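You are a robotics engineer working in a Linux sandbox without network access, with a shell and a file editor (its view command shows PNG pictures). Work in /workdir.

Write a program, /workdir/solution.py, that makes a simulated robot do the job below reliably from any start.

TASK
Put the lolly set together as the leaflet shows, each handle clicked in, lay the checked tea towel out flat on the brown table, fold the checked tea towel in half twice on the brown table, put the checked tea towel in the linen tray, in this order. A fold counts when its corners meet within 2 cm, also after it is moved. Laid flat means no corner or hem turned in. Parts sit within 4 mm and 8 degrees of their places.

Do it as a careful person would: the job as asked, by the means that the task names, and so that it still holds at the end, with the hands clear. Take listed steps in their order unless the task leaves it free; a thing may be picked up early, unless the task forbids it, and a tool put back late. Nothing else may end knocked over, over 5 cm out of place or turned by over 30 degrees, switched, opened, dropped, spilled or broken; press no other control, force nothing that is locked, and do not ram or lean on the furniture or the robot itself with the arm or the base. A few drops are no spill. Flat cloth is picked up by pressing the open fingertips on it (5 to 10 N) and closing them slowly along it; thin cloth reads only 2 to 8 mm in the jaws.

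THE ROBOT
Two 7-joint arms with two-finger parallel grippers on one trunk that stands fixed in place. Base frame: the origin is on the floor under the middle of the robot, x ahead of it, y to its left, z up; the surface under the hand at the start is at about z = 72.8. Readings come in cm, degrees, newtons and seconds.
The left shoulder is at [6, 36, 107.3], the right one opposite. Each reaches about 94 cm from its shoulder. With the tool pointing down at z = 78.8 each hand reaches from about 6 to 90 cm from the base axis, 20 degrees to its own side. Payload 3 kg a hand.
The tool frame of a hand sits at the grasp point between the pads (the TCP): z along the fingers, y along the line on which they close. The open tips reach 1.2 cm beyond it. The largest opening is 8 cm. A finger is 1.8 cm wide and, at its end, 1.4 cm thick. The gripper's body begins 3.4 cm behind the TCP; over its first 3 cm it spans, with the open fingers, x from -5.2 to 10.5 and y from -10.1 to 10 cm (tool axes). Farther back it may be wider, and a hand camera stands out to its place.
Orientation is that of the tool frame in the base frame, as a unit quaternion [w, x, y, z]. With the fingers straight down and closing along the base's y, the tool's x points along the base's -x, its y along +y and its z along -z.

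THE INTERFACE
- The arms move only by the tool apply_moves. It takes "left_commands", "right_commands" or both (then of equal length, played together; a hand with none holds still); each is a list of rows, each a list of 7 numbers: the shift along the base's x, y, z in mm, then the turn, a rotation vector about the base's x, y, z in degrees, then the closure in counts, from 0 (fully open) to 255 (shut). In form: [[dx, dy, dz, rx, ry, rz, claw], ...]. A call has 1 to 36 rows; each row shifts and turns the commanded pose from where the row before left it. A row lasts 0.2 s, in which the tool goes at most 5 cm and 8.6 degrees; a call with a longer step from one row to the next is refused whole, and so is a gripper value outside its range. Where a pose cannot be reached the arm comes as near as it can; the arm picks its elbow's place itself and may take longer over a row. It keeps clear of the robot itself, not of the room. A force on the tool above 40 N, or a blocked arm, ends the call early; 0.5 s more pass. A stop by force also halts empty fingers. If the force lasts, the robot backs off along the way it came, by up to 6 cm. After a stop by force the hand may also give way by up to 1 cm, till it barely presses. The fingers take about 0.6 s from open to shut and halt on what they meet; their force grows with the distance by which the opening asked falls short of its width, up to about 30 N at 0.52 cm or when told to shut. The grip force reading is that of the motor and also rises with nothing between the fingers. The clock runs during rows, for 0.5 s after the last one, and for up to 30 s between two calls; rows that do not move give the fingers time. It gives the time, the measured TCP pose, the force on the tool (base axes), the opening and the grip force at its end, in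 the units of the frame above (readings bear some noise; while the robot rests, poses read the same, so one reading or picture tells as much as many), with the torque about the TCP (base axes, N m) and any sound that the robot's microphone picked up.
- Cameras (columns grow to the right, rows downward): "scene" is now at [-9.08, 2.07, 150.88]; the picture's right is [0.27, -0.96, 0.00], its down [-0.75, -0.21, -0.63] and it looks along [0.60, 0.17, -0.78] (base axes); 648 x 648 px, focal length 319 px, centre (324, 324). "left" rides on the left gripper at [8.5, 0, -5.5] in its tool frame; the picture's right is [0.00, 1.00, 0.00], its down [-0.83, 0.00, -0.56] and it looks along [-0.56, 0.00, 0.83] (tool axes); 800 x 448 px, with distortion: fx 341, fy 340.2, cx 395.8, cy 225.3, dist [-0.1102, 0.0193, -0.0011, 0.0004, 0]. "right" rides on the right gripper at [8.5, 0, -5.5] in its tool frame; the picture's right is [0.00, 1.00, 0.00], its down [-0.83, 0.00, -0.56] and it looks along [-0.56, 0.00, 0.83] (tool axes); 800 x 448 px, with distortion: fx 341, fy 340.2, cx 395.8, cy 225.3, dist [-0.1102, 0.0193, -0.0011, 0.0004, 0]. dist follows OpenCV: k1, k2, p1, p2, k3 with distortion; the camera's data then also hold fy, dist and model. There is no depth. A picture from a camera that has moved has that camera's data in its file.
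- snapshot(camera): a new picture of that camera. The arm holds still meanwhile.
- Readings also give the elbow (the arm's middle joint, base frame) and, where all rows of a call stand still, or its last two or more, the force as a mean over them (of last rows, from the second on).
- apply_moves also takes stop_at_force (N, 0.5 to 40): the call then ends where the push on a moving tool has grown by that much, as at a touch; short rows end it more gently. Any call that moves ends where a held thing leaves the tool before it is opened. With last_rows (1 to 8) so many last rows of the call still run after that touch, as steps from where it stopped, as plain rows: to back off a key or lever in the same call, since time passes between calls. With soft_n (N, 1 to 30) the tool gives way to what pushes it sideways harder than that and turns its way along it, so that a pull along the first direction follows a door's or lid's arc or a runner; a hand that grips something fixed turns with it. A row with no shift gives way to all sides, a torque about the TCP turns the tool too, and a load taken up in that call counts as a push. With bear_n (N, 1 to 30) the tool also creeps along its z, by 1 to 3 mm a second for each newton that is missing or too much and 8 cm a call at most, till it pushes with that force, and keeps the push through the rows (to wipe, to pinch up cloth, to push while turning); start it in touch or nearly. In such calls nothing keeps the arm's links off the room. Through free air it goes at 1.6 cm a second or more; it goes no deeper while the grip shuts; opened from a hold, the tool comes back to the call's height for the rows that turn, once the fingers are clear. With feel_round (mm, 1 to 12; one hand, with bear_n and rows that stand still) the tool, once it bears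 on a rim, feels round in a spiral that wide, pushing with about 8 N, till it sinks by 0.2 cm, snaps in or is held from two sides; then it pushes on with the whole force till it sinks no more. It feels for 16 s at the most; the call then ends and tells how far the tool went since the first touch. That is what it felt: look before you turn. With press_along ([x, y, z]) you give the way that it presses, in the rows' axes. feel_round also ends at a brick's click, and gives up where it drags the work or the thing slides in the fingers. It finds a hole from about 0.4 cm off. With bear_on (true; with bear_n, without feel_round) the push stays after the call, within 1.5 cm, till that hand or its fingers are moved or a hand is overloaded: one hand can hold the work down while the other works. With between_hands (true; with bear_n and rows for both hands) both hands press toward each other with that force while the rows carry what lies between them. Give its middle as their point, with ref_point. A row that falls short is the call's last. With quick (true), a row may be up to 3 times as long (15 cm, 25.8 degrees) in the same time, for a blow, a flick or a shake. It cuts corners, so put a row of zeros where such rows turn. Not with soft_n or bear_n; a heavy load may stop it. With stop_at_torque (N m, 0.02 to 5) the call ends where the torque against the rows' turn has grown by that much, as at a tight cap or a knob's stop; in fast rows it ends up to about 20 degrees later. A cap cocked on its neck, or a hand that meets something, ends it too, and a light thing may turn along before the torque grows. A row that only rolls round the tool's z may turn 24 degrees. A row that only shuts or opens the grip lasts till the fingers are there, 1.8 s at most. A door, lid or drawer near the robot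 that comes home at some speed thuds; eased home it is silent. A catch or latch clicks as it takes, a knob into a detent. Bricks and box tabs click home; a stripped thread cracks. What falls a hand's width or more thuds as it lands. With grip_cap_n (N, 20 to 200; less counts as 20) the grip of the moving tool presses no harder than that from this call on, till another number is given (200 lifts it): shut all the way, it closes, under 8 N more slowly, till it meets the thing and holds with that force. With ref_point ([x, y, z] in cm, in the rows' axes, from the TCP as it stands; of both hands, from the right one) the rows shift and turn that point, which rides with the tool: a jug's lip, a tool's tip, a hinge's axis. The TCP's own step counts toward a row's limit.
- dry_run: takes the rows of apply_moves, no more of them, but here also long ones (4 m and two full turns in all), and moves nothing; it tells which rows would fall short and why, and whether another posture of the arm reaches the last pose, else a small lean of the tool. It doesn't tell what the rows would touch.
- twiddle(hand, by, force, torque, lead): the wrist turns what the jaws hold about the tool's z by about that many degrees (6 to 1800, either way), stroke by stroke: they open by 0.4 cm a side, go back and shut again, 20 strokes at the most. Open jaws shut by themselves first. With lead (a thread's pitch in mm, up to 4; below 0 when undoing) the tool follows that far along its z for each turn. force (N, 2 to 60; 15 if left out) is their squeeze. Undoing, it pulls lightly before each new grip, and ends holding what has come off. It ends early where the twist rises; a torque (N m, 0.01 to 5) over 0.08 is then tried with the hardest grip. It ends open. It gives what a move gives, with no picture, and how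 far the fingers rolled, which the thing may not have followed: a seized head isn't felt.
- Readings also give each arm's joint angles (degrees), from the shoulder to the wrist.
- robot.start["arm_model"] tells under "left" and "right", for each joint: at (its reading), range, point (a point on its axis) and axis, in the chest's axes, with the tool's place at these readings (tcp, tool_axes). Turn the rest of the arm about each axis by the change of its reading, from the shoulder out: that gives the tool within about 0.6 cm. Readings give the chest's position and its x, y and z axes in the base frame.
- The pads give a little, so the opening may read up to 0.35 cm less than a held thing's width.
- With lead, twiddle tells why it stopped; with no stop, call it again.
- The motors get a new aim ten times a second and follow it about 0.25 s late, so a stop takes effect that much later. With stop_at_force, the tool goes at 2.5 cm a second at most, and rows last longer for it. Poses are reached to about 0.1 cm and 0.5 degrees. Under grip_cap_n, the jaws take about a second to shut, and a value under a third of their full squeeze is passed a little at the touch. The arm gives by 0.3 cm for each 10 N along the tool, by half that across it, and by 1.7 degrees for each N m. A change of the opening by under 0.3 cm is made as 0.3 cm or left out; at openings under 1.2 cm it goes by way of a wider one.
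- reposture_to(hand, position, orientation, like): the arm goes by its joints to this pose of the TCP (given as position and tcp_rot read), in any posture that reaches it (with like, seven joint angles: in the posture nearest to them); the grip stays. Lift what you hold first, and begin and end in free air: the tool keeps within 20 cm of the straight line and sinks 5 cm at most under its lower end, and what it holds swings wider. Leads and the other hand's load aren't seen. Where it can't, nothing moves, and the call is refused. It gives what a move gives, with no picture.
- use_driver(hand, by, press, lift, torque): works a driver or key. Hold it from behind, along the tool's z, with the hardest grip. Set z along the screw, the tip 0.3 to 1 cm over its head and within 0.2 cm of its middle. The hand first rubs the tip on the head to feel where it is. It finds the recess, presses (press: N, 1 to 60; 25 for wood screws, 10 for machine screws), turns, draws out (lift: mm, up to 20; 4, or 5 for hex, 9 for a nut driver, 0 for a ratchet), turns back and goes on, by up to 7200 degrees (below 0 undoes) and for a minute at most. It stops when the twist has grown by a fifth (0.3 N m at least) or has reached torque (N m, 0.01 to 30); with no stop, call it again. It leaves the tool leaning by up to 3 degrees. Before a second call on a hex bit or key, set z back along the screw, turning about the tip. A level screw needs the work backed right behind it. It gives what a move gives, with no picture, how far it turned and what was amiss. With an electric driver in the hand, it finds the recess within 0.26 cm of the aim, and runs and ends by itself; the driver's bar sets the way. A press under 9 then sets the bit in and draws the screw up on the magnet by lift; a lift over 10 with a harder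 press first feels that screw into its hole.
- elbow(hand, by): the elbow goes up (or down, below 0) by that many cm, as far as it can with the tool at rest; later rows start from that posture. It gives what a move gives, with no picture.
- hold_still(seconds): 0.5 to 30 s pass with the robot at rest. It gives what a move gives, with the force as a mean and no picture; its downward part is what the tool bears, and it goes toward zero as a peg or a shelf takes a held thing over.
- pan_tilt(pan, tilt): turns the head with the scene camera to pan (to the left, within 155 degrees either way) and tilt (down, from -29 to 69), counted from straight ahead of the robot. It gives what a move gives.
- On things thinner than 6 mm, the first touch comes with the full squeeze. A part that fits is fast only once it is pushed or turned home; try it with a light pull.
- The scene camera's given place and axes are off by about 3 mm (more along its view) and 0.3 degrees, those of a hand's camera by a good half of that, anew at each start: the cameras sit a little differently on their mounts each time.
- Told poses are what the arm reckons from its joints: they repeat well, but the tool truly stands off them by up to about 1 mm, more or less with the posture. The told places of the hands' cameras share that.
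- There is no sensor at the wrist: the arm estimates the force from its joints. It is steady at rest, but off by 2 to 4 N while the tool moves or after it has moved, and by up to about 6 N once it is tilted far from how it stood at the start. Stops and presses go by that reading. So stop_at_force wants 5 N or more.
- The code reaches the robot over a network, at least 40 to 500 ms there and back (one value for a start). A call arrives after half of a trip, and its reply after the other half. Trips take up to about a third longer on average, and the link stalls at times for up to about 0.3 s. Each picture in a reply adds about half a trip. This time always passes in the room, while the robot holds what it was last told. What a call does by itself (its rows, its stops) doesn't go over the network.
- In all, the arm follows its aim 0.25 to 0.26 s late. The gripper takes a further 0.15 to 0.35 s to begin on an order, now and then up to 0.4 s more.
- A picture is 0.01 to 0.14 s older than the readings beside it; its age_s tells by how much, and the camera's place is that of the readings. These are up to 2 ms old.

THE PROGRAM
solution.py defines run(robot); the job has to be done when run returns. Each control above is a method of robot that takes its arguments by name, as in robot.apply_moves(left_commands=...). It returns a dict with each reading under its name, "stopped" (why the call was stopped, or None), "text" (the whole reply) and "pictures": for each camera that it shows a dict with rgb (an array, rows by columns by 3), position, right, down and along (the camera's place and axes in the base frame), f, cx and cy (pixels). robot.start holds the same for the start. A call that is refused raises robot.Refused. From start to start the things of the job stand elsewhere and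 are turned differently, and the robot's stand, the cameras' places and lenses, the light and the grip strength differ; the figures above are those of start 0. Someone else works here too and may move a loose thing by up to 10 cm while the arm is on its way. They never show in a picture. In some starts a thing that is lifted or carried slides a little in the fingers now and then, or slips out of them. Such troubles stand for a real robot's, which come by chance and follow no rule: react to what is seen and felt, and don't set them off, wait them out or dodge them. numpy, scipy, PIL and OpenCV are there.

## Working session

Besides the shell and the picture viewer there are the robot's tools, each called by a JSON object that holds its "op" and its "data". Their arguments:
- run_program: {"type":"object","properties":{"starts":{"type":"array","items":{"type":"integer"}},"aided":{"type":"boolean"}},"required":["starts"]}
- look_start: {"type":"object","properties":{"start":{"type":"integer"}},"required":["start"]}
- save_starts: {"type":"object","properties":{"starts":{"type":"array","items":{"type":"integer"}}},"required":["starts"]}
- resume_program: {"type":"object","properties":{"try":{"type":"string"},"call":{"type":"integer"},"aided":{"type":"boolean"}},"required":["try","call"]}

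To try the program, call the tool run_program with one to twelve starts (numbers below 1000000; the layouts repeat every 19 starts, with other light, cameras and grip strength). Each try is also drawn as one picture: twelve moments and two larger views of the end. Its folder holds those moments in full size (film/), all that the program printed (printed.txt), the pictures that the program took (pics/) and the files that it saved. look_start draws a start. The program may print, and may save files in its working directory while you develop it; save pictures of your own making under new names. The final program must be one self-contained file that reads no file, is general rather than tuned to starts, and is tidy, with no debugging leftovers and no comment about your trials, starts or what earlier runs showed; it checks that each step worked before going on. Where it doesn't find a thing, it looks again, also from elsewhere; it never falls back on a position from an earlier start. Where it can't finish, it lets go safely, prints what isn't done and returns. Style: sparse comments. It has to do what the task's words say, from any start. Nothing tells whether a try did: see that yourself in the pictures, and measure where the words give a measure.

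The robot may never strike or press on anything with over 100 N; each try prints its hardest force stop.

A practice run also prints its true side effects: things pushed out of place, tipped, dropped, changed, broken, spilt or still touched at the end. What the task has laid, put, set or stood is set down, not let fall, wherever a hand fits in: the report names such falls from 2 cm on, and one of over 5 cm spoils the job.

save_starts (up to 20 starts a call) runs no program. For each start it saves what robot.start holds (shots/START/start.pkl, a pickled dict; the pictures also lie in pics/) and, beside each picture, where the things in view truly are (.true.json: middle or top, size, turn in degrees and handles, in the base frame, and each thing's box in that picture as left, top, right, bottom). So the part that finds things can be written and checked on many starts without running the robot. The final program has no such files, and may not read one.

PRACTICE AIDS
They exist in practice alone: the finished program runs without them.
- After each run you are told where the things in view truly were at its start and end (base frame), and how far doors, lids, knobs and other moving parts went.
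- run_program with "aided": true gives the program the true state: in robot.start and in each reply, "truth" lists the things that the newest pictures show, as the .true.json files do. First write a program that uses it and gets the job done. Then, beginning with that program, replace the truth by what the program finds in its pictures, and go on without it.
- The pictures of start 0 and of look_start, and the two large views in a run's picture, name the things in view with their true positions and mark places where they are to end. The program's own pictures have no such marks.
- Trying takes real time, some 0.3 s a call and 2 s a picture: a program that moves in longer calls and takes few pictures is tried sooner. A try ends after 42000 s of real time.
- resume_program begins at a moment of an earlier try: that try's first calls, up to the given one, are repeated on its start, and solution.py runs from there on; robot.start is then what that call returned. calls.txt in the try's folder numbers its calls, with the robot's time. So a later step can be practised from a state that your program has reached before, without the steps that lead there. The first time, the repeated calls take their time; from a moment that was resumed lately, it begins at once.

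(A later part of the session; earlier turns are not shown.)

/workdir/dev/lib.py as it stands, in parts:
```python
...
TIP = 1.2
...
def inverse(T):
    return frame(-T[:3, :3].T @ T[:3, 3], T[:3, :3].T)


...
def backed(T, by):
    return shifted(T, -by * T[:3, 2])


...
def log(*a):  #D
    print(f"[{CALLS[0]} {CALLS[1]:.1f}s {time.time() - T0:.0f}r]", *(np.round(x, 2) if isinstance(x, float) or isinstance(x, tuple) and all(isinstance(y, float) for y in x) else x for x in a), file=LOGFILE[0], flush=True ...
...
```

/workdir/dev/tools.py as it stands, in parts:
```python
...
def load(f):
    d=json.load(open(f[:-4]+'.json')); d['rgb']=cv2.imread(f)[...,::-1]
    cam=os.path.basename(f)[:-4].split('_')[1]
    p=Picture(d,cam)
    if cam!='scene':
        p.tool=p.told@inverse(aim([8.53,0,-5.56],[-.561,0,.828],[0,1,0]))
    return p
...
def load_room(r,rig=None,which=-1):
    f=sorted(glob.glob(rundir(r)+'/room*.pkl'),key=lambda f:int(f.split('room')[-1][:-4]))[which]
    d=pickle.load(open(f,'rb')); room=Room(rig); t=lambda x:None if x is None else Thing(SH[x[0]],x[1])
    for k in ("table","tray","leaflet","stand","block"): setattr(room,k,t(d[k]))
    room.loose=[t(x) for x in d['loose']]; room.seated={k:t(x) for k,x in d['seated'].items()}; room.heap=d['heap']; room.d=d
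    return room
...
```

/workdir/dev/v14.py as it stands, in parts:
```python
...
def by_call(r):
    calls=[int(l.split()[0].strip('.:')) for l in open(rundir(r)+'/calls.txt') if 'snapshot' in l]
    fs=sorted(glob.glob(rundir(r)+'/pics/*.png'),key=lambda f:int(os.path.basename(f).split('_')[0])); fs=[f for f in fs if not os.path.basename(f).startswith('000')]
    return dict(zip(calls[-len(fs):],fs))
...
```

View /workdir/dev/a.png

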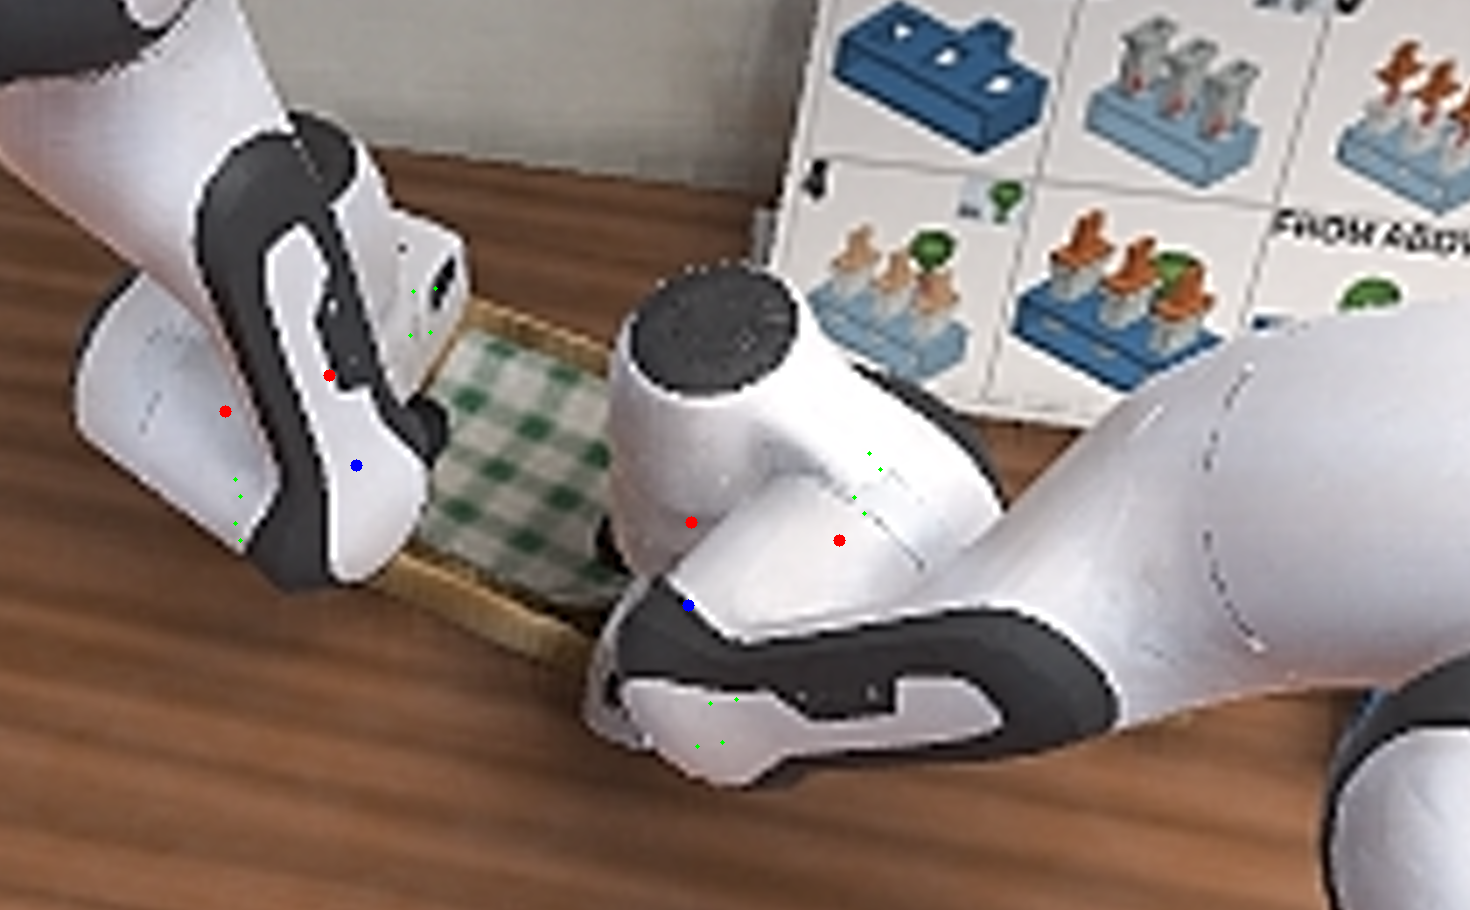

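```bash
cd /workdir/dev && cat > t54.py <<'EOF'
from v14 import *
from fk2 import *
import re,glob
for r in sys.argv[1:]:
  for d in sorted(glob.glob(f'/workdir/runs/{r}_start*')):
    run=d.split('/')[-1]; L=open(d+'/log.txt').read().split('\n'); on=False; res=[]
    for l in L:
        m=re.match(r'\[(\d+) \S+ (\d+)r\]\s+(\S+)(.*)',l)
        if not m: continue
        n,t,w,s=m.groups()
        if w=='tray': z=float(re.findall(r'-?[\d.]+',s)[2]); zt=re.findall(r'\(\[[^]]*, ([\d.]+)\]',s)
        if w=='berth': on=True
        if w=='TROUBLE': on=False
        if w=='down':
            num=by_call(run); room=load_room(run); p=load(num[int(n)]); tool=p.told@inverse(room.d['mounts']['left'])
            res.append(('T %.2f (ztrue %+.2f)'%(backed(tool,-TIP)[2,3]-z-1.9,float(zt[0])-.6-z)) if on else 't %.2f'%(backed(tool,-TIP)[2,3]-room.z-1.6))
    res and print(run,*res)
EOF
python3 t54.py 119 123
```

```text
119_start101 t -0.05 T 0.33 (ztrue -0.06) t 0.00
119_start103 t 0.09 T 0.13 (ztrue -0.01)
119_start104 t -0.02 t 0.03 T 0.19 (ztrue +0.14)
119_start81 t -0.00
119_start93 t -0.04 T 0.06 (ztrue +0.07)
119_start94 t -0.00 T 0.03 (ztrue +0.04)
119_start95 t 0.08 T 0.18 (ztrue -0.12)
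119_start96 t -0.05 T 0.41 (ztrue -0.04)
119_start97 t 0.04 T 0.16 (ztrue +0.06)
119_start98 t -0.04 T 0.17 (ztrue -0.04)
123_start106 t -0.00 T 0.25 (ztrue -0.02)
123_start107 t 0.03 T -0.03 (ztrue -0.05)
123_start108 t 0.01 T 0.12 (ztrue -0.10)
123_start109 t 0.03 T 0.07 (ztrue -0.07)
123_start110 t 0.04 T 0.13 (ztrue +0.07)
123_start118 t -0.06 T 0.05 (ztrue +0.06)
123_start120 t -0.01 T 0.12 (ztrue -0.09)
123_start121 t 0.11 T 0.17 (ztrue -0.06)
123_start48 t 0.06 T 0.33 (ztrue +0.04)
```

```bash
cd /workdir && cat src/30_cloth.py; grep -n -A7 "^def down" src/00_core.py; grep -n -A24 "^def colour_map" src/10_vision.py
```

```text
# ---------------------------------------------------------------- seeing the towel

def sides_of(corners):
    return norm(np.roll(corners, -1, 0) - corners)


def inwards_of(corners):
    return unit(unit(np.roll(corners, 1, 0) - corners) + unit(np.roll(corners, -1, 0) - corners))


class Corner:
    def __init__(self, tip, inward, angle):
        self.tip, self.inward, self.angle = tip, inward, angle


class Outline:
    """The towel's rim as a picture shows it on the table, anticlockwise in even steps."""

    STEP = 0.25

    def __init__(self, room, picture, height=0.2):
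        self.plan = plan = Plan(room.table.pose, (-3, 66), (-62, 62), 0.2)
        points = plan.points + height * Z
        pixels = picture.project(points)
        seen = picture.inside(pixels, 2) & (picture.depth(points) > 0)
        seen &= sample(room.hidden(picture).astype(np.uint8), pixels, cv2.INTER_NEAREST) == 0
        stripes, grey, redness = (sample(colour_map(picture, colour), pixels) for colour in ("check", "cloth", "redness"))
        cloth = seen & (np.maximum(grey, stripes) > 0.5)
        cloth &= sample(shadow(picture, room.things(room.tray), 3).astype(np.uint8), pixels, cv2.INTER_NEAREST) == 0
        checked = morph(morph(cloth & (stripes > 0.5), cv2.MORPH_CLOSE, 9), cv2.MORPH_OPEN, 12)
        if picture.camera in HANDS and checked.any():
            # The table's sheen is grey too, but redder than the white squares.
            redder = redness - np.percentile(redness[checked], 88)
            cloth &= (redder < 0.12) & ~morph(cloth & (redder > 0.035) & ~checked, cv2.MORPH_OPEN, 3)
        cloth = morph(cloth, cv2.MORPH_OPEN, 1)
        self.mask = ndimage.binary_fill_holes(largest(cloth, stripes + 0.01))
        self.area = float(self.mask.sum() * plan.cell ** 2)
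        if self.area < 2 or self.area > 60 and stripes[self.mask].mean() < 0.02:
            raise Failure("the towel is not to be seen")
        self.shade = np.log(sample(picture.rgb[..., 0], pixels) + 8.0, dtype=np.float32)
        self.hems = plan.points[self.mask & morph(morph(seen & ~cloth, cv2.MORPH_OPEN, 5), cv2.MORPH_DILATE, 1)]
        rim = cv2.findContours(self.mask.astype(np.uint8), cv2.RETR_EXTERNAL, cv2.CHAIN_APPROX_NONE)[0][0][::-1, 0]
        rim = ndimage.gaussian_filter1d(rim.astype(float), 1.0, axis=0, mode="wrap")
        way = np.concatenate([[0], np.cumsum(norm(np.diff(rim, axis=0)))]) * plan.cell
        rim = np.column_stack([np.interp(np.arange(0, way[-1], self.STEP), way, c) for c in rim.T])
        self.points = plan.place(rim)
        self.sure = sample(ndimage.binary_erosion(seen, iterations=3).astype(np.uint8), rim, cv2.INTER_NEAREST) > 0

    def covers(self, points):
        return sample(self.mask.astype(np.uint8), self.plan.cells(points), cv2.INTER_NEAREST) > 0

    def corners(self, blunt=130):
        """The tips of the rim, with the way into the cloth and the angle between the edges."""
        reach = int(5 / self.STEP)
        ahead, behind = (unit(sum(np.roll(self.points, -side * k, 0) - self.points for k in range(2, reach, 2)))
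                         for side in (1, -1))
        angles = np.degrees(np.arctan2(np.cross(ahead, behind)[:, 2], (ahead * behind).sum(1))) % 360
        tips = (angles == ndimage.minimum_filter1d(angles, reach, mode="wrap")) & (angles < blunt)
        tips &= ndimage.minimum_filter1d(self.sure, reach + 1, mode="wrap")
        return [Corner(self.points[k], rot(Z, angles[k] / 2) @ ahead[k], angles[k]) for k in np.flatnonzero(tips)]

    def weave(self, spot, radius):
        """The direction of the stripes round a spot, as a bearing between -45 and 45."""
        near = (norm(self.plan.points - spot) < radius) & morph(self.mask, cv2.MORPH_ERODE, 3)
        offsets, turns = self.plan.points[near] - spot, np.arange(0, 180, 3)
        if len(offsets) < 100:
            raise Failure("the towel does not lie where it was drawn")
        shades = (self.shade[near] - self.shade[near].mean()) * np.cos(norm(offsets) / radius * np.pi / 2)
        phases = 2j * np.pi * offsets @ np.array([heading(turn) for turn in turns]).T
        strength = np.max([np.abs(shades @ np.exp(phases / period)) for period in (3.2, 3.6, 4.0, 4.4)], axis=0)
        return np.degrees(np.angle(strength ** 4 @ np.exp(4j * np.radians(turns)))) / 4

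    def sheet(self):
        """The corners of the open towel, the far ones first, and the ways from them into the cloth."""
        middle, turn, length, width = rectangle(self.points)
        bounds = apply(frame(middle, rot(Z, wrap(turn - 90, 180))), np.sign(CORNERS) * [width, length, 0] / 2)
        tips = np.argmin(self.points @ inwards_of(bounds).T, axis=0)
        return np.where(self.sure[tips, None], self.points[tips], bounds), inwards_of(bounds)

    def corner_like(self, tip, inward, within):
        """The corner that best matches the expected one."""
        near = [c for c in self.corners(150) if norm(c.tip - tip) < within and angle_between(c.inward, inward) < 75]
        if not near:
            raise Failure("a corner of the towel is not where it should be")
        return min(near, key=lambda c: (c.tip - tip) @ inward + 0.5 * norm(c.tip - tip) + max(c.angle - 95, 0) / 15)

    def square(self, tip, inward):
        """Where the hems of a corner meet when they are drawn straight on, whatever becomes of the tip itself."""
        local = (self.hems - tip) @ np.column_stack([inward, np.cross(Z, inward), Z])
        local = local[(np.abs(norm(local) - 8.5) < 4) & (local[:, 0] > 0)]
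        sides, fits = [local[side * local[:, 1] > 1] for side in (1, -1)], []
        if min(map(len, sides)) < 8:
            return tip
        for turn in range(-24, 25, 2):
            normals = np.array([heading(turn - 45), heading(turn + 45)])
            offsets = [np.median(side @ normal) for side, normal in zip(sides, normals)]
            misfit = sum(np.minimum(np.abs(s @ n - o), 0.5).mean() for s, n, o in zip(sides, normals, offsets))
            fits.append((misfit, (np.array(offsets) - 0.1) @ normals))
        misfit, meeting = min(fits, key=lambda f: f[0])
        return tip + rot(Z, bearing(inward)) @ meeting * (norm(meeting) < 3.5)

    def reach(self, tip, inward):
        """How far the cloth sticks out beyond a point near one of its corners."""
        return float(np.max((tip - self.hems[norm(self.hems - tip) < 4]) @ inward, initial=-4))

    def bluntness(self, tip, inward):
        """How much is cut off the right angle that the cloth makes near a tip."""
        local = (self.points[norm(self.points - tip) < 6] - tip) @ np.column_stack([inward, np.cross(Z, inward)])
        if len(local) == 0:
            return np.inf
        return max(np.ptp(local[local[:, 0] < local[:, 0].min() + depth, 1]) / 2 - depth for depth in (0.5, 1.0, 1.5))

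    def bound(self, tip, *ways):
        """The corner of the right angle, its sides running the given ways, that just takes in the cloth near a tip."""
        return tip - sum(self.reach(tip, way) * way for way in ways)

    def span(self, corner, depth):
        """Middle and width of the cloth across a corner, as far in as fingers at that depth reach."""
        across, steps = np.cross(Z, corner.inward), np.arange(-4, 4.01, 0.2)
        lines = corner.tip + np.linspace(0, depth + 0.9, 8)[:, None, None] * corner.inward + steps[:, None] * across
        covered = np.append(steps[self.covers(lines).any(0)], 0.0)
        return corner.tip + depth * corner.inward + across * (covered.min() + covered.max()) / 2, np.ptp(covered)


104:def down(p, yaw=0.0, lean=0.0):
105-    """Tool pointing down with its camera at the back of `yaw`; `lean` swings the tips forward."""
106-    ahead = heading(yaw)
107-    c, s = np.cos(np.radians(lean)), np.sin(np.radians(lean))
108-    return aim(p, s * ahead - c * Z, -c * ahead - s * Z)
109-
110-
111-def gap(A, B):
40:def colour_map(picture, colour):
41-    """How much each pixel looks like one of the colours of the job, from 0 to 1."""
42-    if colour not in picture.cache:
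43-        a, b, light = tints(cv2.GaussianBlur(picture.rgb, (0, 0), 0.6))
44-        a0, b0, light0 = tints(backdrop(picture.rgb))
45-        da, db, lighter = a - a0, b - b0, np.log((light + 6) / (light0 + 6))
46-        grey = ramp((a + b) / (a0 + b0), 0.62, 0.36) * ramp(light, 25, 45)
47-        deep = ramp(da + db + 0.4 * np.maximum(lighter, 0), 0.28, 0.5) * ramp(da, 0.02, 0.1) * ramp(light, 30, 55)
48-        washed_out = ramp(lighter, 0.19, 0.29) * ramp(da - 0.35 * db, -0.075, -0.04) * ramp(light, 150, 180)
49-        glaring = ramp(light, 235, 250) * ramp(lighter, 0.08, 0.15) * ramp(b, 0.03, 0.07)
50-        top, floor = background(picture)
51-        picture.cache.update(
52-            orange=np.max([deep * ramp(db - da - 0.25 * floor, -0.33, -0.26), washed_out * ramp(db - da, -0.08, -0.01),
53-                           glaring * top], 0),
54-            blue=ramp(a + b, -0.2, -0.45) * ramp(b, 0.0, -0.12),
55-            green=ramp(a, 0.05, -0.2) * ramp(b + 0.5 * a - np.median(b0), -0.07, 0.07),
56-            pale=grey * ramp(a + b, -0.6, -0.35) * ramp(b - a, 0.3, 0.18),
57-            check=ramp(b - a, 0.12, 0.2) * ramp(a, -0.04, -0.09) * ramp(b + a, 0.25, 0.15) * ramp(b, -0.06, -0.01),
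58-            cloth=grey * ramp(b, -0.2, -0.12) * ramp(b, 0.5, 0.4),
59-            wood=ramp(db - da, 0.07, 0.13) * ramp(da, 0.12, 0.05) * ramp(db, -0.06, -0.01) * ramp(da, -0.35, -0.25),
60-            brown=brownness(a, b),
61-            redness=a + 0.5,
62-            black=ramp(light / np.median(light[-150:, 250:-250]), 0.7, 0.45))
63-    return picture.cache[colour]
64-
```

```bash
cd /workdir && ls src dev | head -250 | tr '\n' ' ' && wc -l src/*.py
```

```text
dev: a.png b.png build.sh bx.sh c1.py col.pkl corners.pkl ctx.py e.py ed.py fake.py fk2.py hm.py l.sh last.sh lay.pkl lib.py lib_old.py ll.sh lr.sh m1.py m10.py m11.py m12.py m13.py m14.py m15.py m16.py m17.py m18.py m19.py m2.py m20.py m21.py m22.py m23.py m24.py m25.py m26.py m27.py m28.py m29.py m3.py m30.py m31.py m32.py m4.py m5.py m6.py m7.py m8.py m9.py mont.py par.sh pk.sh pv.py rims.pkl sh.sh sm.py t1.py t10.py t11.py t12.py t13.py t14.py t15.py t16.py t17.py t18.py t19.py t2.py t20.py t21.py t22.py t23.py t24.py t25.py t26.py t27.py t28.py t29.py t3.py t30.py t31.py t32.py t33.py t34.py t35.py t36.py t37.py t38.py t39.py t4.py t40.py t41.py t42.py t43.py t44.py t45.py t46.py t47.py t48.py t49.py t5.py t50.py t51.py t52.py t53.py t54.py t6.py t7.py t8.py t9.py tools.py v.py v10.py v11.py v12.py v13.py v14.py v15.py v16.py v17.py v2.py v3.py v4.py v5.py v6.py v7.py v8.py v9.py w1.py w10.py w11.py w12.py w13.py w2.py w3.py w4.py w5.py w6.py w7.py w8.py w9.py x1.py x10.py x11.py x12.py x13.py x14.py x2.py x20.py x21.py x22.py x23.py x23b.py x24.py x25.py x25b.py x26.py x27.py x3.py x4.py x5.py x6.py x7.py x8.py x9.py x_post.py x_tray.py x_v.py xe.py xg.py xg0.py xh.py xh0.py xh1.py xi.py xi0.py xi1.py xj.py xj1.py xm.py xt.py xu.py y1.py y2.py y3.py y4.py y5.py y6.py y7.py z.py zh.sh zz.sh  src: 00_core.py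 01_dev.py 05_rig.py 10_vision.py 12_models.py 14_fit.py 16_world.py 18_room.py 20_grasps.py 22_lolly.py 30_cloth.py 32_towel.py 33_flat.py 34_fold.py 35_rim.py 36_stow.py 90_run.py 95_dev.py    277 src/00_core.py
    45 src/01_dev.py
   172 src/05_rig.py
   183 src/10_vision.py
    83 src/12_models.py
    90 src/14_fit.py
   206 src/16_world.py
   304 src/18_room.py
    86 src/20_grasps.py
   455 src/22_lolly.py
   124 src/30_cloth.py
   470 src/32_towel.py
    75 src/33_flat.py
   131 src/34_fold.py
   204 src/35_rim.py
    65 src/36_stow.py
    62 src/90_run.py
     7 src/95_dev.py
  3039 total
```

```bash
cd /workdir && cat src/35_rim.py
```

```text
class Rim(Towel):
    """Takes all layers of the folded towel by their faces where one side of it sticks out over the table's rim.

    A stop tells how far ahead of a side and how high the near fingertips are, how far the tools lean and how wide the jaws are.
    """

    OVERHANG, BITE = 2.5, 3.6
    IN_TRAY = frame(-8.3 * X)
    TRAY_STOPS = (19.5, 21, 48), (19.5, 15.5, 48), (14, 12.5, 38), (9.5, 9, 30), (6, 4.2, 22), (BITE, 1.9, 22)
    SCOOPS = (40, 3.0), (35, 2.7), (30, 2.4), (26, 2.1), (22, 2.0)
    hems = "left"

    @property
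    def rim(self):
        return self.room.rim

    def follow(self, side, *stops, **options):
        tools = [self.abreast(side, *stop) for stop in stops]
        stopped = self.rig.move_both({h: [t[h] for t in tools] for h in HANDS}, **options)
        self.check_holds()
        self.room.check(stopped, {})
        self.room.go({hand: tool for hand, tool in tools[-1].items() if not self.rig.is_at(hand, tool)})

    def work_jaws(self, side, first, last, rows):
        """Goes evenly from one stop to the next, opening included; the jaws are told a row ahead, as they begin late."""
        stops = np.linspace(first, last, rows + 1)
        tools = [self.abreast(side, *stop) for stop in [*stops, last]]
        self.room.check(self.rig.play({h: [t[h] for t in tools] for h in HANDS}, [*stops[1:, 3], last[3], last[3]]), {})

    def feel(self):
        room, rig, site = self.room, self.rig, self.room.rim_site()
        seen = max((site @ frame(left * Y) for left in range(-12, 7)), key=room.elbow_room)
        rig.asked.update(left=0.0, right=0.0)
        room.travel(self.abreast(seen, 0, 10))
        for hand in HANDS:
            for ahead in (-3.5, -6, -8.5):
                room.go({hand: self.abreast(seen, ahead, 2)[hand]}, speed=1.5)
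                if not rig.probe(hand, self.abreast(seen, ahead, -1.2)[hand], 0.4, 7):
                    break
                room.go({hand: shifted(rig.pose(hand), 2 * Z)})
            if self.tips(hand)[2] > room.z - 0.6 or not rig.probe(hand, self.abreast(seen, 4, -1.2)[hand], 0.3, 6):
                raise Failure("the table's rim is not where it was seen")
        log("felt", *(apply(inverse(seen), self.tips(h))[0] + 1.42 for h in HANDS), site[:3, 3])  #D
        felt = midway(*(at_height(self.tips(h), room.z) for h in HANDS)) @ frame(1.42 * X)
        room.rim = felt @ frame((inverse(felt) @ site)[1, 3] * Y)
        room.table.pose = felt @ frame((0.7, (inverse(felt) @ room.table.pose)[1, 3], 0))
        self.follow(felt, (-2.2, -1), (-2.2, 2), (0, 10), speed=1.5)

    def smooth_corners(self, side, leans):
        """Strokes the towel's own corners outward and presses them flat."""
        way = [self.abreast(side, ahead, height, leans, 0, span)[self.hems] for ahead, span, height in ((4.6, 8.6, 1.1), (1.2, 11.8, 1.1))]
        self.rig.move(self.hems, way, speed=0.7, settle=0)
        self.rig.probe(self.hems, shifted(way[-1], -1.7 * Z), 0.16, 6)
        errs(self, f"pressed {self.tips(self.hems)[2] - self.room.z:.2f} |", None)  #D
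        self.rig.move(self.hems, shifted(way[-1], 2 * Z), speed=1.0, settle=0)

    def draw_out(self, side):
        """Slides the towel under the fingertips until that side of it overhangs."""
        rig, depth, leans = self.rig, self.OVERHANG + 2.1, self.leans_on(side)[1]
        any(leans) and log("LEANS", leans)  #D
        rig.asked.update(left=0.0, right=0.0)
        self.room.travel(self.abreast(side, depth, 10, leans))
        side = self.side_below(side)
        self.smooth_corners(side, leans)
        self.follow(side, (depth, 2, leans), speed=0.8)
        errs(self, "SMOOTHED", self.hems)  #D
        for hand, tool in self.abreast(side, depth, -0.6, leans).items():
            rig.probe(hand, tool, 0.16, 6)
        way = [blend(side, self.rim @ frame(-self.OVERHANG * X), share) @ inverse(side) for share in np.linspace(0, 1, 7)[1:]]
        stopped = rig.move_both({h: [motion @ rig.pose(h) for motion in way] for h in HANDS},
                                speed=0.8, turn=3.0, settle=2, bear_n=5, press_along=[0, 0, -1])
        self.room.check(stopped, {})
        self.follow(self.rim, (2.1, 6), speed=1.5)
        errs(self, "at rim", "left")  #D

    def clears_plate(self, *stop):
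        bodies = [Thing(GRIPPER, tool) for tool in self.abreast(self.rim, *stop).values()]
        return Thing(PLATE, np.eye(4)).distance(skin_of(bodies)).min() > 0.45

    def scoop(self):
        """Slips the near fingers under the overhang from the sides, lifts it with the backs of their pads and shuts the jaws on it."""
        room, rig = self.room, self.rig
        lean, dip = next((s for s in self.SCOOPS if self.clears_plate(-0.45, -s[1], s[0], OPEN, 15.5)), self.SCOOPS[-1])
        last = next((angle for angle in (lean, lean - 6) if self.clears_plate(-0.3, 0.4, angle)), 15)
        rig.asked.update(left=OPEN, right=OPEN)
        room.travel(self.abreast(self.rim, 12, 25, 10))
        # With the elbows kept high, leaning takes the wrists round their straight posture.
        for stop in ((10, 24, lean, OPEN), (7, 15, lean, OPEN), (4, 8, lean, OPEN), (-0.45, 3, lean, OPEN, 15.5)):
            rig.unwind(HANDS)
            self.follow(self.rim, stop, speed=1.5, turn=4.0)
        log("  round", *(rig.joints(h)[[2, 4, 5]].round() for h in HANDS))  #D
        self.follow(self.rim, (-0.45, -dip, lean, OPEN, 15.5), speed=0.6, settle=2)
        self.follow(self.rim, (-0.45, -dip, lean, OPEN), speed=0.6, settle=2)
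        errs(self, f"under {lean} {last}", "left"); rig.look("right")  #D
        self.follow(self.rim, (-0.3, 0.4, lean, OPEN), speed=0.3)
        self.held.update(left=0, right=0)
        self.work_jaws(self.rim, (-0.3, 0.4, lean, OPEN), (-0.3, 0.4, last, 0), 12)
        errs(self, "shut", "left"); rig.look("right")  #D
        self.follow(self.rim, (5, 6, max(lean, 25)), (14, 21, max(lean, 25)), speed=1.5, smooth=3)

    def let_go(self, side, height, lean):
        """Lays the held side down and draws the near fingers out from under it."""
        self.follow(side, (self.BITE, height, lean), speed=0.8, smooth=2)
        errs(self, "down", "left")  #D
        self.held.clear()
        self.work_jaws(side, (self.BITE, height, lean, 0), (self.BITE - 0.5, height, lean, 4), 6)
        self.follow(side, (0, height, lean, 4), (-0.6, height + 2, lean, 4), (1, height + 10, 10, 4), speed=0.7)
        errs(self, "let go", None)  #D

    def check_packet(self, side, floor=0.0, excess=1.35, highest=np.inf):
        """A layer that sticks out makes the folded towel longer or wider than a quarter.

        A corner that stands up seems to lie farther out from across the towel than from its own side.
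        """
        seen = {h: apply(inverse(side), Outline(self.room, self.rig.look(h), floor + 0.5).hems) for h in HANDS}
        hems = {h: np.vstack([points[SIDE[h] * points[:, 1] > 7], 5 * X]) for h, points in seen.items()}
        lengths = np.array([np.ptp(points[:, 0]) for points in hems.values()])
        width, front = hems["left"][:, 1].max() - hems["right"][:, 1].min(), hems[self.hems][:, 0].min()
        reach = {h: np.max(SIDE[self.hems] * points[points[:, 0] < front + 2.5, 1], initial=0) for h, points in seen.items()}
        rise = reach[OTHER[self.hems]] - reach[self.hems]
        errs(self, f"PACKET {lengths} {width:.1f} {rise:.1f} |", None)  #D
        flaws = lengths.max() - SHORT / 2 - excess, SHORT / 2 - 2.7 - lengths.min(), abs(width - LONG / 2) - 1.5, rise - highest
        if max(flaws) > self.room.leeway:
            raise Failure("the corners of the folded towel do not meet")

    def side_below(self, guess):
        """The side whose corners the hands' cameras see under them, measured from the towel's own corners."""
        corners = {}
        for hand in HANDS:
            outline, ahead, across = Outline(self.room, self.rig.look(hand)), guess[:3, 0], -SIDE[hand] * guess[:3, 1]
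            tip = outline.corner_like(guess[:3, 3] - LONG / 4 * across, unit(ahead + across), 5.0).tip
            corners[hand] = outline.bound(tip, ahead, across)
        errs(self, f"below {np.ravel(apply(inverse(self.site), [*corners.values()])[:, :2])} |", None)  #D
        if abs(norm(corners["left"] - corners["right"]) - LONG / 2) > 2.5:
            raise Failure("a side of the folded towel does not lie straight")
        return frame(corners[self.hems], midway(*corners.values())[:3, :3]) @ frame(-LONG / 4 * SIDE[self.hems] * Y)

    def fold_again(self, side, hems):
        """Hangs the towel from one end, draws its lower half onto the table and lays the upper half back over it."""
        self.hems = hems
        self.draw_out(side)
        self.scoop()
        self.follow(self.rim, (10, SHORT), (-4, SHORT), speed=2.0, turn=4.0, smooth=3)
        self.rig.rest(2.0)
        self.follow(self.rim, (-4, SHORT - 7), speed=1.5, smooth=2)
        self.follow(self.rim, (27.5, 15.3, 20), speed=2.0, smooth=4)
        self.follow(self.rim, (20.5, 15, 25), (14.5, 10.5, 25), speed=1.4, smooth=4)
        side = self.side_below(self.rim @ frame(3.5 * X))
        self.follow(side, (6.8, 7.6, 25), (4.6, 4.5, 25), speed=0.8, smooth=2)
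        side, slide = self.side_below(side), 0.0
        for _ in range(3):
            # The upper half may drag the lower one along.
            aim, before = side @ frame((0.4 * slide - 0.45) * X), side
            self.follow(aim, (self.BITE + 0.5, 3.0, 25), (self.BITE, 1.6, 25), speed=0.8, smooth=2)
            with contextlib.suppress(Failure):
                side = self.side_below(side)
            slide = (inverse(before) @ side)[0, 3]
            if (inverse(aim) @ side)[0, 3] > 0.05:
                break
        self.let_go(aim, 1.6, 25)
        self.check_packet(side)
        return side

    def berth(self):
        """The nearest place for the tray at which both hands reach into it; its x runs across the tray."""
        room, now, options = self.room, self.room.tray.pose, []
        things, room.heap = room.obstacles(room.tray), apply(self.rim, PACKET.skin - self.OVERHANG * X)
        kept = np.vstack([things[things[:, 2] < room.z + 1], room.heap, apply(self.rim, PACKET.skin * [0.6, 1.25, 1] - 3 * X)])
        for ahead, left, turn in itertools.product(range(12, 40, 2), range(-4, 44, 2), range(-30, 41, 10)):
            place = self.rim @ frame((ahead, left, 0), rot(Z, turn))
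            pose = turned_like(place, now, (90, -90))
            overhang = max(-room.rim_distance(apply(pose, TRAY.corners)).min(), 0)
            if overhang < 3 and clearance([Thing(TRAY, pose)], kept) > 2.5:
                options.append(((sum(gap(pose, now)) + abs(turn)) / 100 + (overhang / 3) ** 2, place))
        tools = [[self.abreast(place @ self.IN_TRAY, *stop) for stop in self.TRAY_STOPS] for _, place in options]
        costs, joints = np.array([cost for cost, _ in options]), {}
        for hand, arm in self.rig.arms.items() if options else ():
            angles, slack = arm.solve([[stop[hand] for stop in stops] for stops in tools])
            joints[hand], slack = angles.reshape(len(tools), -1, 7), slack.reshape(len(tools), -1).min(1)
            costs += np.where(slack < 4, np.inf, np.maximum(20 - slack, 0) / 15)
        for k in np.argsort(costs)[:np.isfinite(costs).sum()]:
            place = options[k][1]
            if tray_way(room, turned_like(place, now, (90, -90)))[0] >= 1.5 and all(
                    clearance(hand_parts(stop["left"], 1.6) + hand_parts(stop["right"], 1.6), things) > 2
                    and room.room_between({h: joints[h][k, n] for h in HANDS}) > 2 for n, stop in enumerate(tools[k])):
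                log("berth", costs[k], apply(inverse(self.rim), options[k][1][:3, 3])[:2], round(gap(options[k][1], self.rim)[1]))  #D
                return place
        raise Failure("there is no place for the tray within both arms' reach")

    def lay_in(self, berth):
        side, (over, inside, *along, last) = turned_like(self.room.tray.pose, berth, (90, -90)) @ self.IN_TRAY, self.TRAY_STOPS
        self.scoop()
        self.follow(blend(self.rim, side, 0.5), (14, 22, 22), speed=2.0, turn=4.0, smooth=2)
        self.rig.unwind(HANDS, np.inf)
        self.follow(side, over, speed=2.0, turn=4.0, smooth=3)
        self.rig.relax(HANDS)
        self.rig.rest(2.0)
        self.follow(side, inside, speed=0.8, smooth=2, settle=4)
        errs(self, "inside", "left")  #D
        self.follow(side, *along, speed=1.2, smooth=3)
        self.let_go(side, *last[1:])
        self.check_packet(side, TRAY_FLOOR, 1.65, 2.9)
```

```bash
cd /workdir && cat src/34_fold.py src/33_flat.py
```

```text
class Folding(Towel):
    """Folds by lifting the towel at both ends of its middle line and laying it down to one side."""

    # A leaning hand gathers more cloth from one side than from the other.
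    LEANS = {0: 0.0, 6: 0.1, 12: 0.35, 17: 1.0, 24: 2.5, 35: 6.0}

    def crease(self, place, half, *stops):
        """Ways for hands that hold a crease along the y of a place."""
        return {h: [(apply(place, [ahead, SIDE[h] * half, height]), -SIDE[h] * place[:3, 1]) for ahead, height in stops] for h in HANDS}

    def awkward(self, place, half, *aheads):
        """A rough cost of holding a crease ahead of a place: arms stretched, cramped or passing over the other hand."""
        tips, lacks = {h: apply(place, [(ahead, SIDE[h] * half, 0) for ahead in aheads]) for h in HANDS}, []
        for hand, arm in self.rig.arms.items():
            out, across = (tips[hand] - arm.shoulder) * [1, 1, 0], tips[OTHER[hand]] - tips[hand]
            aside = -SIDE[hand] * np.cross(unit(out), across)[:, 2]
            lacks += [(norm(out) - 76) / 8, (38 - norm(out)) / 10, ((out * across).sum(1) < 0) * (19 - aside) / 5]
        return (np.maximum(lacks, 0) ** 2).sum(0).max()

    def strain(self, ways, plan):
        """How awkward it is for the arms to follow their ways from given stances."""
        try:
            return np.mean([cost for cost, _ in self.track(ways, plan)])
        except Failure:
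            return np.inf

    def stroke_off(self, way, stroke, width):
        """Opens the jaws on the move, so that the rear fingers lay the pinched ridges flat."""
        rows = {hand: [] for hand in HANDS}
        for share, hand in itertools.product((0.25, 0.5, 0.75, 1, 1, 1), HANDS):
            self.rig.asked[hand] = share * width
            rows[hand].append(self.rig.row(hand, stroke / 12 * way))
        self.rig.send(rows)
        left, right = map(self.tips, HANDS)
        with contextlib.suppress(Failure):
            self.carry(self.crease(midway(left, right), norm(left - right) / 2, (stroke / 2, 1)), speed=1.0, smooth=1, settle=0)
        self.held.clear()
        self.rig.move_both({hand: shifted(backed(self.rig.pose(hand), 3), 3 * Z) for hand in HANDS}, speed=1.0)

    def half_places(self, start):
        """Places for the crease that is picked up at `start`, best first: the towel has to slide from there to the rim."""
        room, options = self.room, []
        things, lane = cKDTree(room.obstacles()[:, :2]), LANE.skin[LANE.skin[:, 2] < 0.1]
        turns = [turn for turn in range(-90, 91, 10) if gap(room.rim @ frame(R=rot(Z, turn)), start)[1] < 125]
        for ahead, left, turn in itertools.product((3, 7), range(-4, 36, 2), turns):
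            place = room.rim @ frame(left * Y, rot(Z, turn)) @ frame(-HALF.mean(0))
            place = shifted(place, (ahead - room.rim_distance(apply(place, HALF)).min()) * room.rim[:3, 0])
            side = self.near_end(apply(place, HALF))[0]
            free = [things.query(apply(blend(side, room.rim, share), lane)[:, :2])[0].min() for share in (0, 0.25, 0.5, 0.75)]
            cost = self.awkward(place, 16.5, -24, 0) + self.awkward(side, 10.5, 4) + norm(np.divide(gap(side, room.rim), (60, 60))) ** 2
            options.append((cost + tightness(free[0] - 2, 5.0) + tightness(min(free) - 0.5, 2.0), place, side))
        options = [(cost + self.leans_on(side)[0], place) for cost, place, side in sorted(options, key=lambda option: option[0])[:40]]
        return [option for option in sorted(options, key=lambda option: option[0])[:12] if option[0] < np.inf]

    def near_end(self, corners):
        """The end of the folded towel that faces the rim, and the hand on the side of its hems."""
        ends = (midway(*corners[[2, 1]]), "left"), (midway(*corners[[0, 3]]), "right")
        return min(ends, key=lambda end: gap(end[0], self.room.rim)[1])

    def lifting(self, start, top, half, height):
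        shares = (0, 0.25), (0, 0.65), (0.12, 0.95), (0.6, 1), (1, 1)
        return joined(*(self.crease(blend(start, top, across), half, (0, up * height)) for across, up in shares))

    def middle_plan(self, grips):
        """Cost and stances of the pinches. If the arms would meet, the near hand pinches first, in the stance given last, and leans aside."""
        near, far = sorted(HANDS, key=lambda h: grips[h][0][0])
        (spot, ridge, _), plans = grips[near], [(*self.pinch_plan(grips), {})]
        for first in self.stances(near, *grips[near])[:1]:
            cost, plan = self.together({near: itertools.islice(self.holds(near, spot + 0.8 * Z, ridge, first), 24),
                                        far: self.stances(far, *grips[far])})
            plans.append((first.cost + cost + 0.3, plan, {near: first}))
        return min(plans, key=lambda plan: plan[0])

    def take_middle(self, grips):
        _, plan, first = self.middle_plan(grips)
        for hand in first:
            aside = plan.pop(hand)
            self.room.park([OTHER[hand]])
            self.pinch({hand: grips.pop(hand)}, plan=first)
            self.room.go({hand: aside.tool}, speed=0.5, turn=3.0)
            self.rig.take_posture(hand, aside.tool, aside.joints)
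            log("ASIDE", gap(first[hand].tool, aside.tool)[1])  #D
        if not self.pinch_sides(grips, plan=plan):
            raise Failure("the hands got no good hold of the towel's middle")

    def fold_once(self, corners):
        """Returns the corners of the folded towel, those of the crease first."""
        options = []
        for grips in self.middle_grips(corners, RIDGE, NIP):
            cost, plan, _ = self.middle_plan(grips)
            start, half = midway(grips["left"][0], grips["right"][0]), norm(grips["left"][0] - grips["right"][0]) / 2
            for rank, place in self.half_places(start) if plan else ():
                lift = self.lifting(start, place @ frame(-32.5 * X), half, HALF_DROP + 4)
                lay = self.crease(place, half, (-30.5, HALF_DROP + 0.3), (-19.3, HALF_DROP - 2), (-9, 12), (-2, 3), (0.5, 1))
                options.append((cost + rank + self.strain(joined(lift, lay, self.crease(place, half, (6.5, 2))), plan), grips, lift, lay, place))
        log("fold options", np.array([o[0] for o in options]))  #D
        cost, *choice = min(options, key=lambda option: option[0], default=[np.inf])
        if cost == np.inf:
            raise Failure("the arms cannot fold the towel where it lies")
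        grips, lift, lay, place = choice
        log("place", apply(inverse(self.site), place[:3, 3])[:2], round(bearing(place[:3, 0]) - bearing(self.site[:3, 0])))  #D
        self.take_middle(grips)
        self.carry(lift, speed=2.0, smooth=3)
        self.rig.rest(2.0)
        errs(self, "up 1")  #D
        self.carry(lay, speed=2.0, smooth=3)
        self.stroke_off(place[:3, 0], 6.0, 6.0)
        return apply(place, HALF)

    def check_half(self, corners):
        """Where the corners do not meet, the folded towel is longer or wider than a half."""
        outlines, corners = self.close_ups(corners, 0.4)
        ways = unit(np.roll(corners, -1, 0) - corners)
        bounds = np.array([o.bound(corners[k], ways[k], -ways[k - 1]) for k, o in enumerate(outlines)])
        lacks = [-outlines[k].reach(bounds[k], unit(ways[k] - ways[k - 1])) for k in (2, 3)]
        excess = (sides_of(bounds) - [SHORT, LONG / 2] * 2)[1:]
        errs(self, f"FOLD1 {excess} {np.array(lacks)} |", None)  #D
        if max(*(excess - [1.75, 1.35, 1.75]), -1.5 - excess.min(), max(lacks) - 1.3) > self.room.leeway:
            raise Failure("the first fold is askew")
        return corners


def midway(left, right):
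    """The level frame in the middle between two points, with its y toward the first."""
    return frame((left + right) / 2, rot(Z, bearing(left - right) - 90))


def joined(*ways):
    return {hand: [stop for way in ways for stop in way[hand]] for hand in HANDS}


class Flattening(Towel):
    """Draws the towel over the table's rim, which opens what is tucked under its near side."""

    def flatten(self):
        corners, _, _ = self.inspect()
        for _ in range(2):
            self.iron(corners)
            corners, sharp, straight = self.inspect()
            if sharp.all() and straight.all():
                return corners
            if not (sharp[:2].all() and straight[0] and straight[1::2].any()):
                break
        raise Failure("the towel does not come to lie flat")

    def inspect(self):
        """The corners, the far ones first; which of them lie open, and which sides have their full length and no dent."""
        outline = self.overview()
        ends, inwards = outline.sheet()
        corners = np.array([outline.square(*corner) for corner in zip(ends, inwards)])
        true(self, f"SHEET {outline.area / (LONG * SHORT):.2f} sides {sides_of(corners)} at {apply(inverse(self.site), corners.mean(0))[:2]} |", None)  #D
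        if not self.lies_open(outline):
            raise Failure("the towel has not opened out")
        hems = np.linspace(ends, np.roll(ends, -1, 0), 20)[2:-2]
        dents, nearest = cKDTree(outline.points).query(hems)
        dents = np.max(dents * (~outline.covers(hems) & outline.sure[nearest]), axis=0)
        outlines, corners = self.close_ups(corners)
        blunt = np.array([max(o.bluntness(*corner), -o.reach(*corner) - 0.3) for o, *corner in zip(outlines, corners, inwards)])
        crooked = np.maximum(np.abs(sides_of(corners) - [LONG, SHORT] * 2), dents - 0.7)
        log("FLAWS", *("%.1f" % b for b in blunt), "/", *("%.1f" % s for s in crooked))  #D
        return corners, blunt < 0.85 + self.room.leeway, crooked < 1.15 + self.room.leeway

    def hem(self, half, *stops, left=0.0):
        return {h: [(self.at(ahead, left + SIDE[h] * half, height), self.way(-1, 0)) for ahead, height in stops] for h in HANDS}

    def landing(self, half, skew):
        """How far ahead and to the left the hem is best set down, and the stances there; its middle is `skew` left of the hands'."""
        options = []
        for shift, left in itertools.product((0, -1.5, 1.5), (0, -1.2, 1.2, 2.4)):
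            near = max(self.near + shift, self.edge - 0.7)
            end = near + SHORT - NIP
            choices = {h: self.stances(h, self.at(end, left - skew + SIDE[h] * half), self.way(-1, 0), 0.0, frame(3.5 * self.way(0, SIDE[h])))
                       for h in HANDS}
            cost, plan = self.together({h: [s for s in choices[h] if s.turn == self.held[h]] for h in HANDS})
            options.append((cost + self.crowding(near, left) + (abs(shift) + abs(left)) / 3, end, left - skew, plan))
        return min(options, key=lambda option: option[0])[1:]

    def iron(self, corners):
        """Hangs the towel from two ridges in its far hem, draws it onto the site and spreads the ridges out again."""
        rig, across = self.rig, self.way(0, -1)
        insets = min(itertools.product((0, 1.9), (0, 1.9, 3.8)), key=lambda more: self.pinch_plan(self.hem_grips(corners, more))[0] + sum(more))
        grips = self.hem_grips(corners, insets)
        log("IRON", 1, insets)  #D
        if not self.pinch_sides(grips, unit(grips["right"][0] - grips["left"][0])):
            return
        self.carry(self.hem(self.apart / 2 - 0.2, (-2, 16), (self.edge + 6, 33), (self.edge - 3, 36)), speed=2.5, smooth=4, settle=5)
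        half = self.tauten(LONG - 2 * RIDGE + 1.4 - sum(insets))
        true(self, f"HUNG")  #D
        end, left, plan = self.landing(half, (insets[0] - insets[1]) / 2)
        self.carry(self.hem(half, (self.edge - 3, 22), (self.edge + 14, 10), (end - 0.8, 5), left=left), speed=2.2, smooth=3)
        if not plan:
            log("NO TOUCHDOWN")  #D
            self.carry(self.hem(half - 1, (end - 0.8, 1), left=left), smooth=1)
            return self.release(HANDS)
        # Coming down inward makes the corners that dangle beside the hands lie outward.
        swoop = (0, 3.2 + max(insets) / 2), (1.8, 0.7), (0, 0.7)
        rig.move_both({h: [shifted(heeled(s.tool, SIDE[h] * across), inward * SIDE[h] * across + up * Z) for inward, up in swoop]
                       for h, s in plan.items()}, speed=0.8, turn=5.0)
        for hand in HANDS:
            rig.probe(hand, shifted(rig.pose(hand), -1.5 * Z), 0.16, 6)
        true(self, f"DOWN {np.array([rig.place(h)[2] - s.tool[2, 3] for h, s in plan.items()])} {[round(angle_between(s.tool[:3, 2], -Z)) for s in plan.values()]}")  #D
        self.held.clear()
        self.work_on_cloth(HANDS, RIDGE - 0.4, across)
        self.lift_off()
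```

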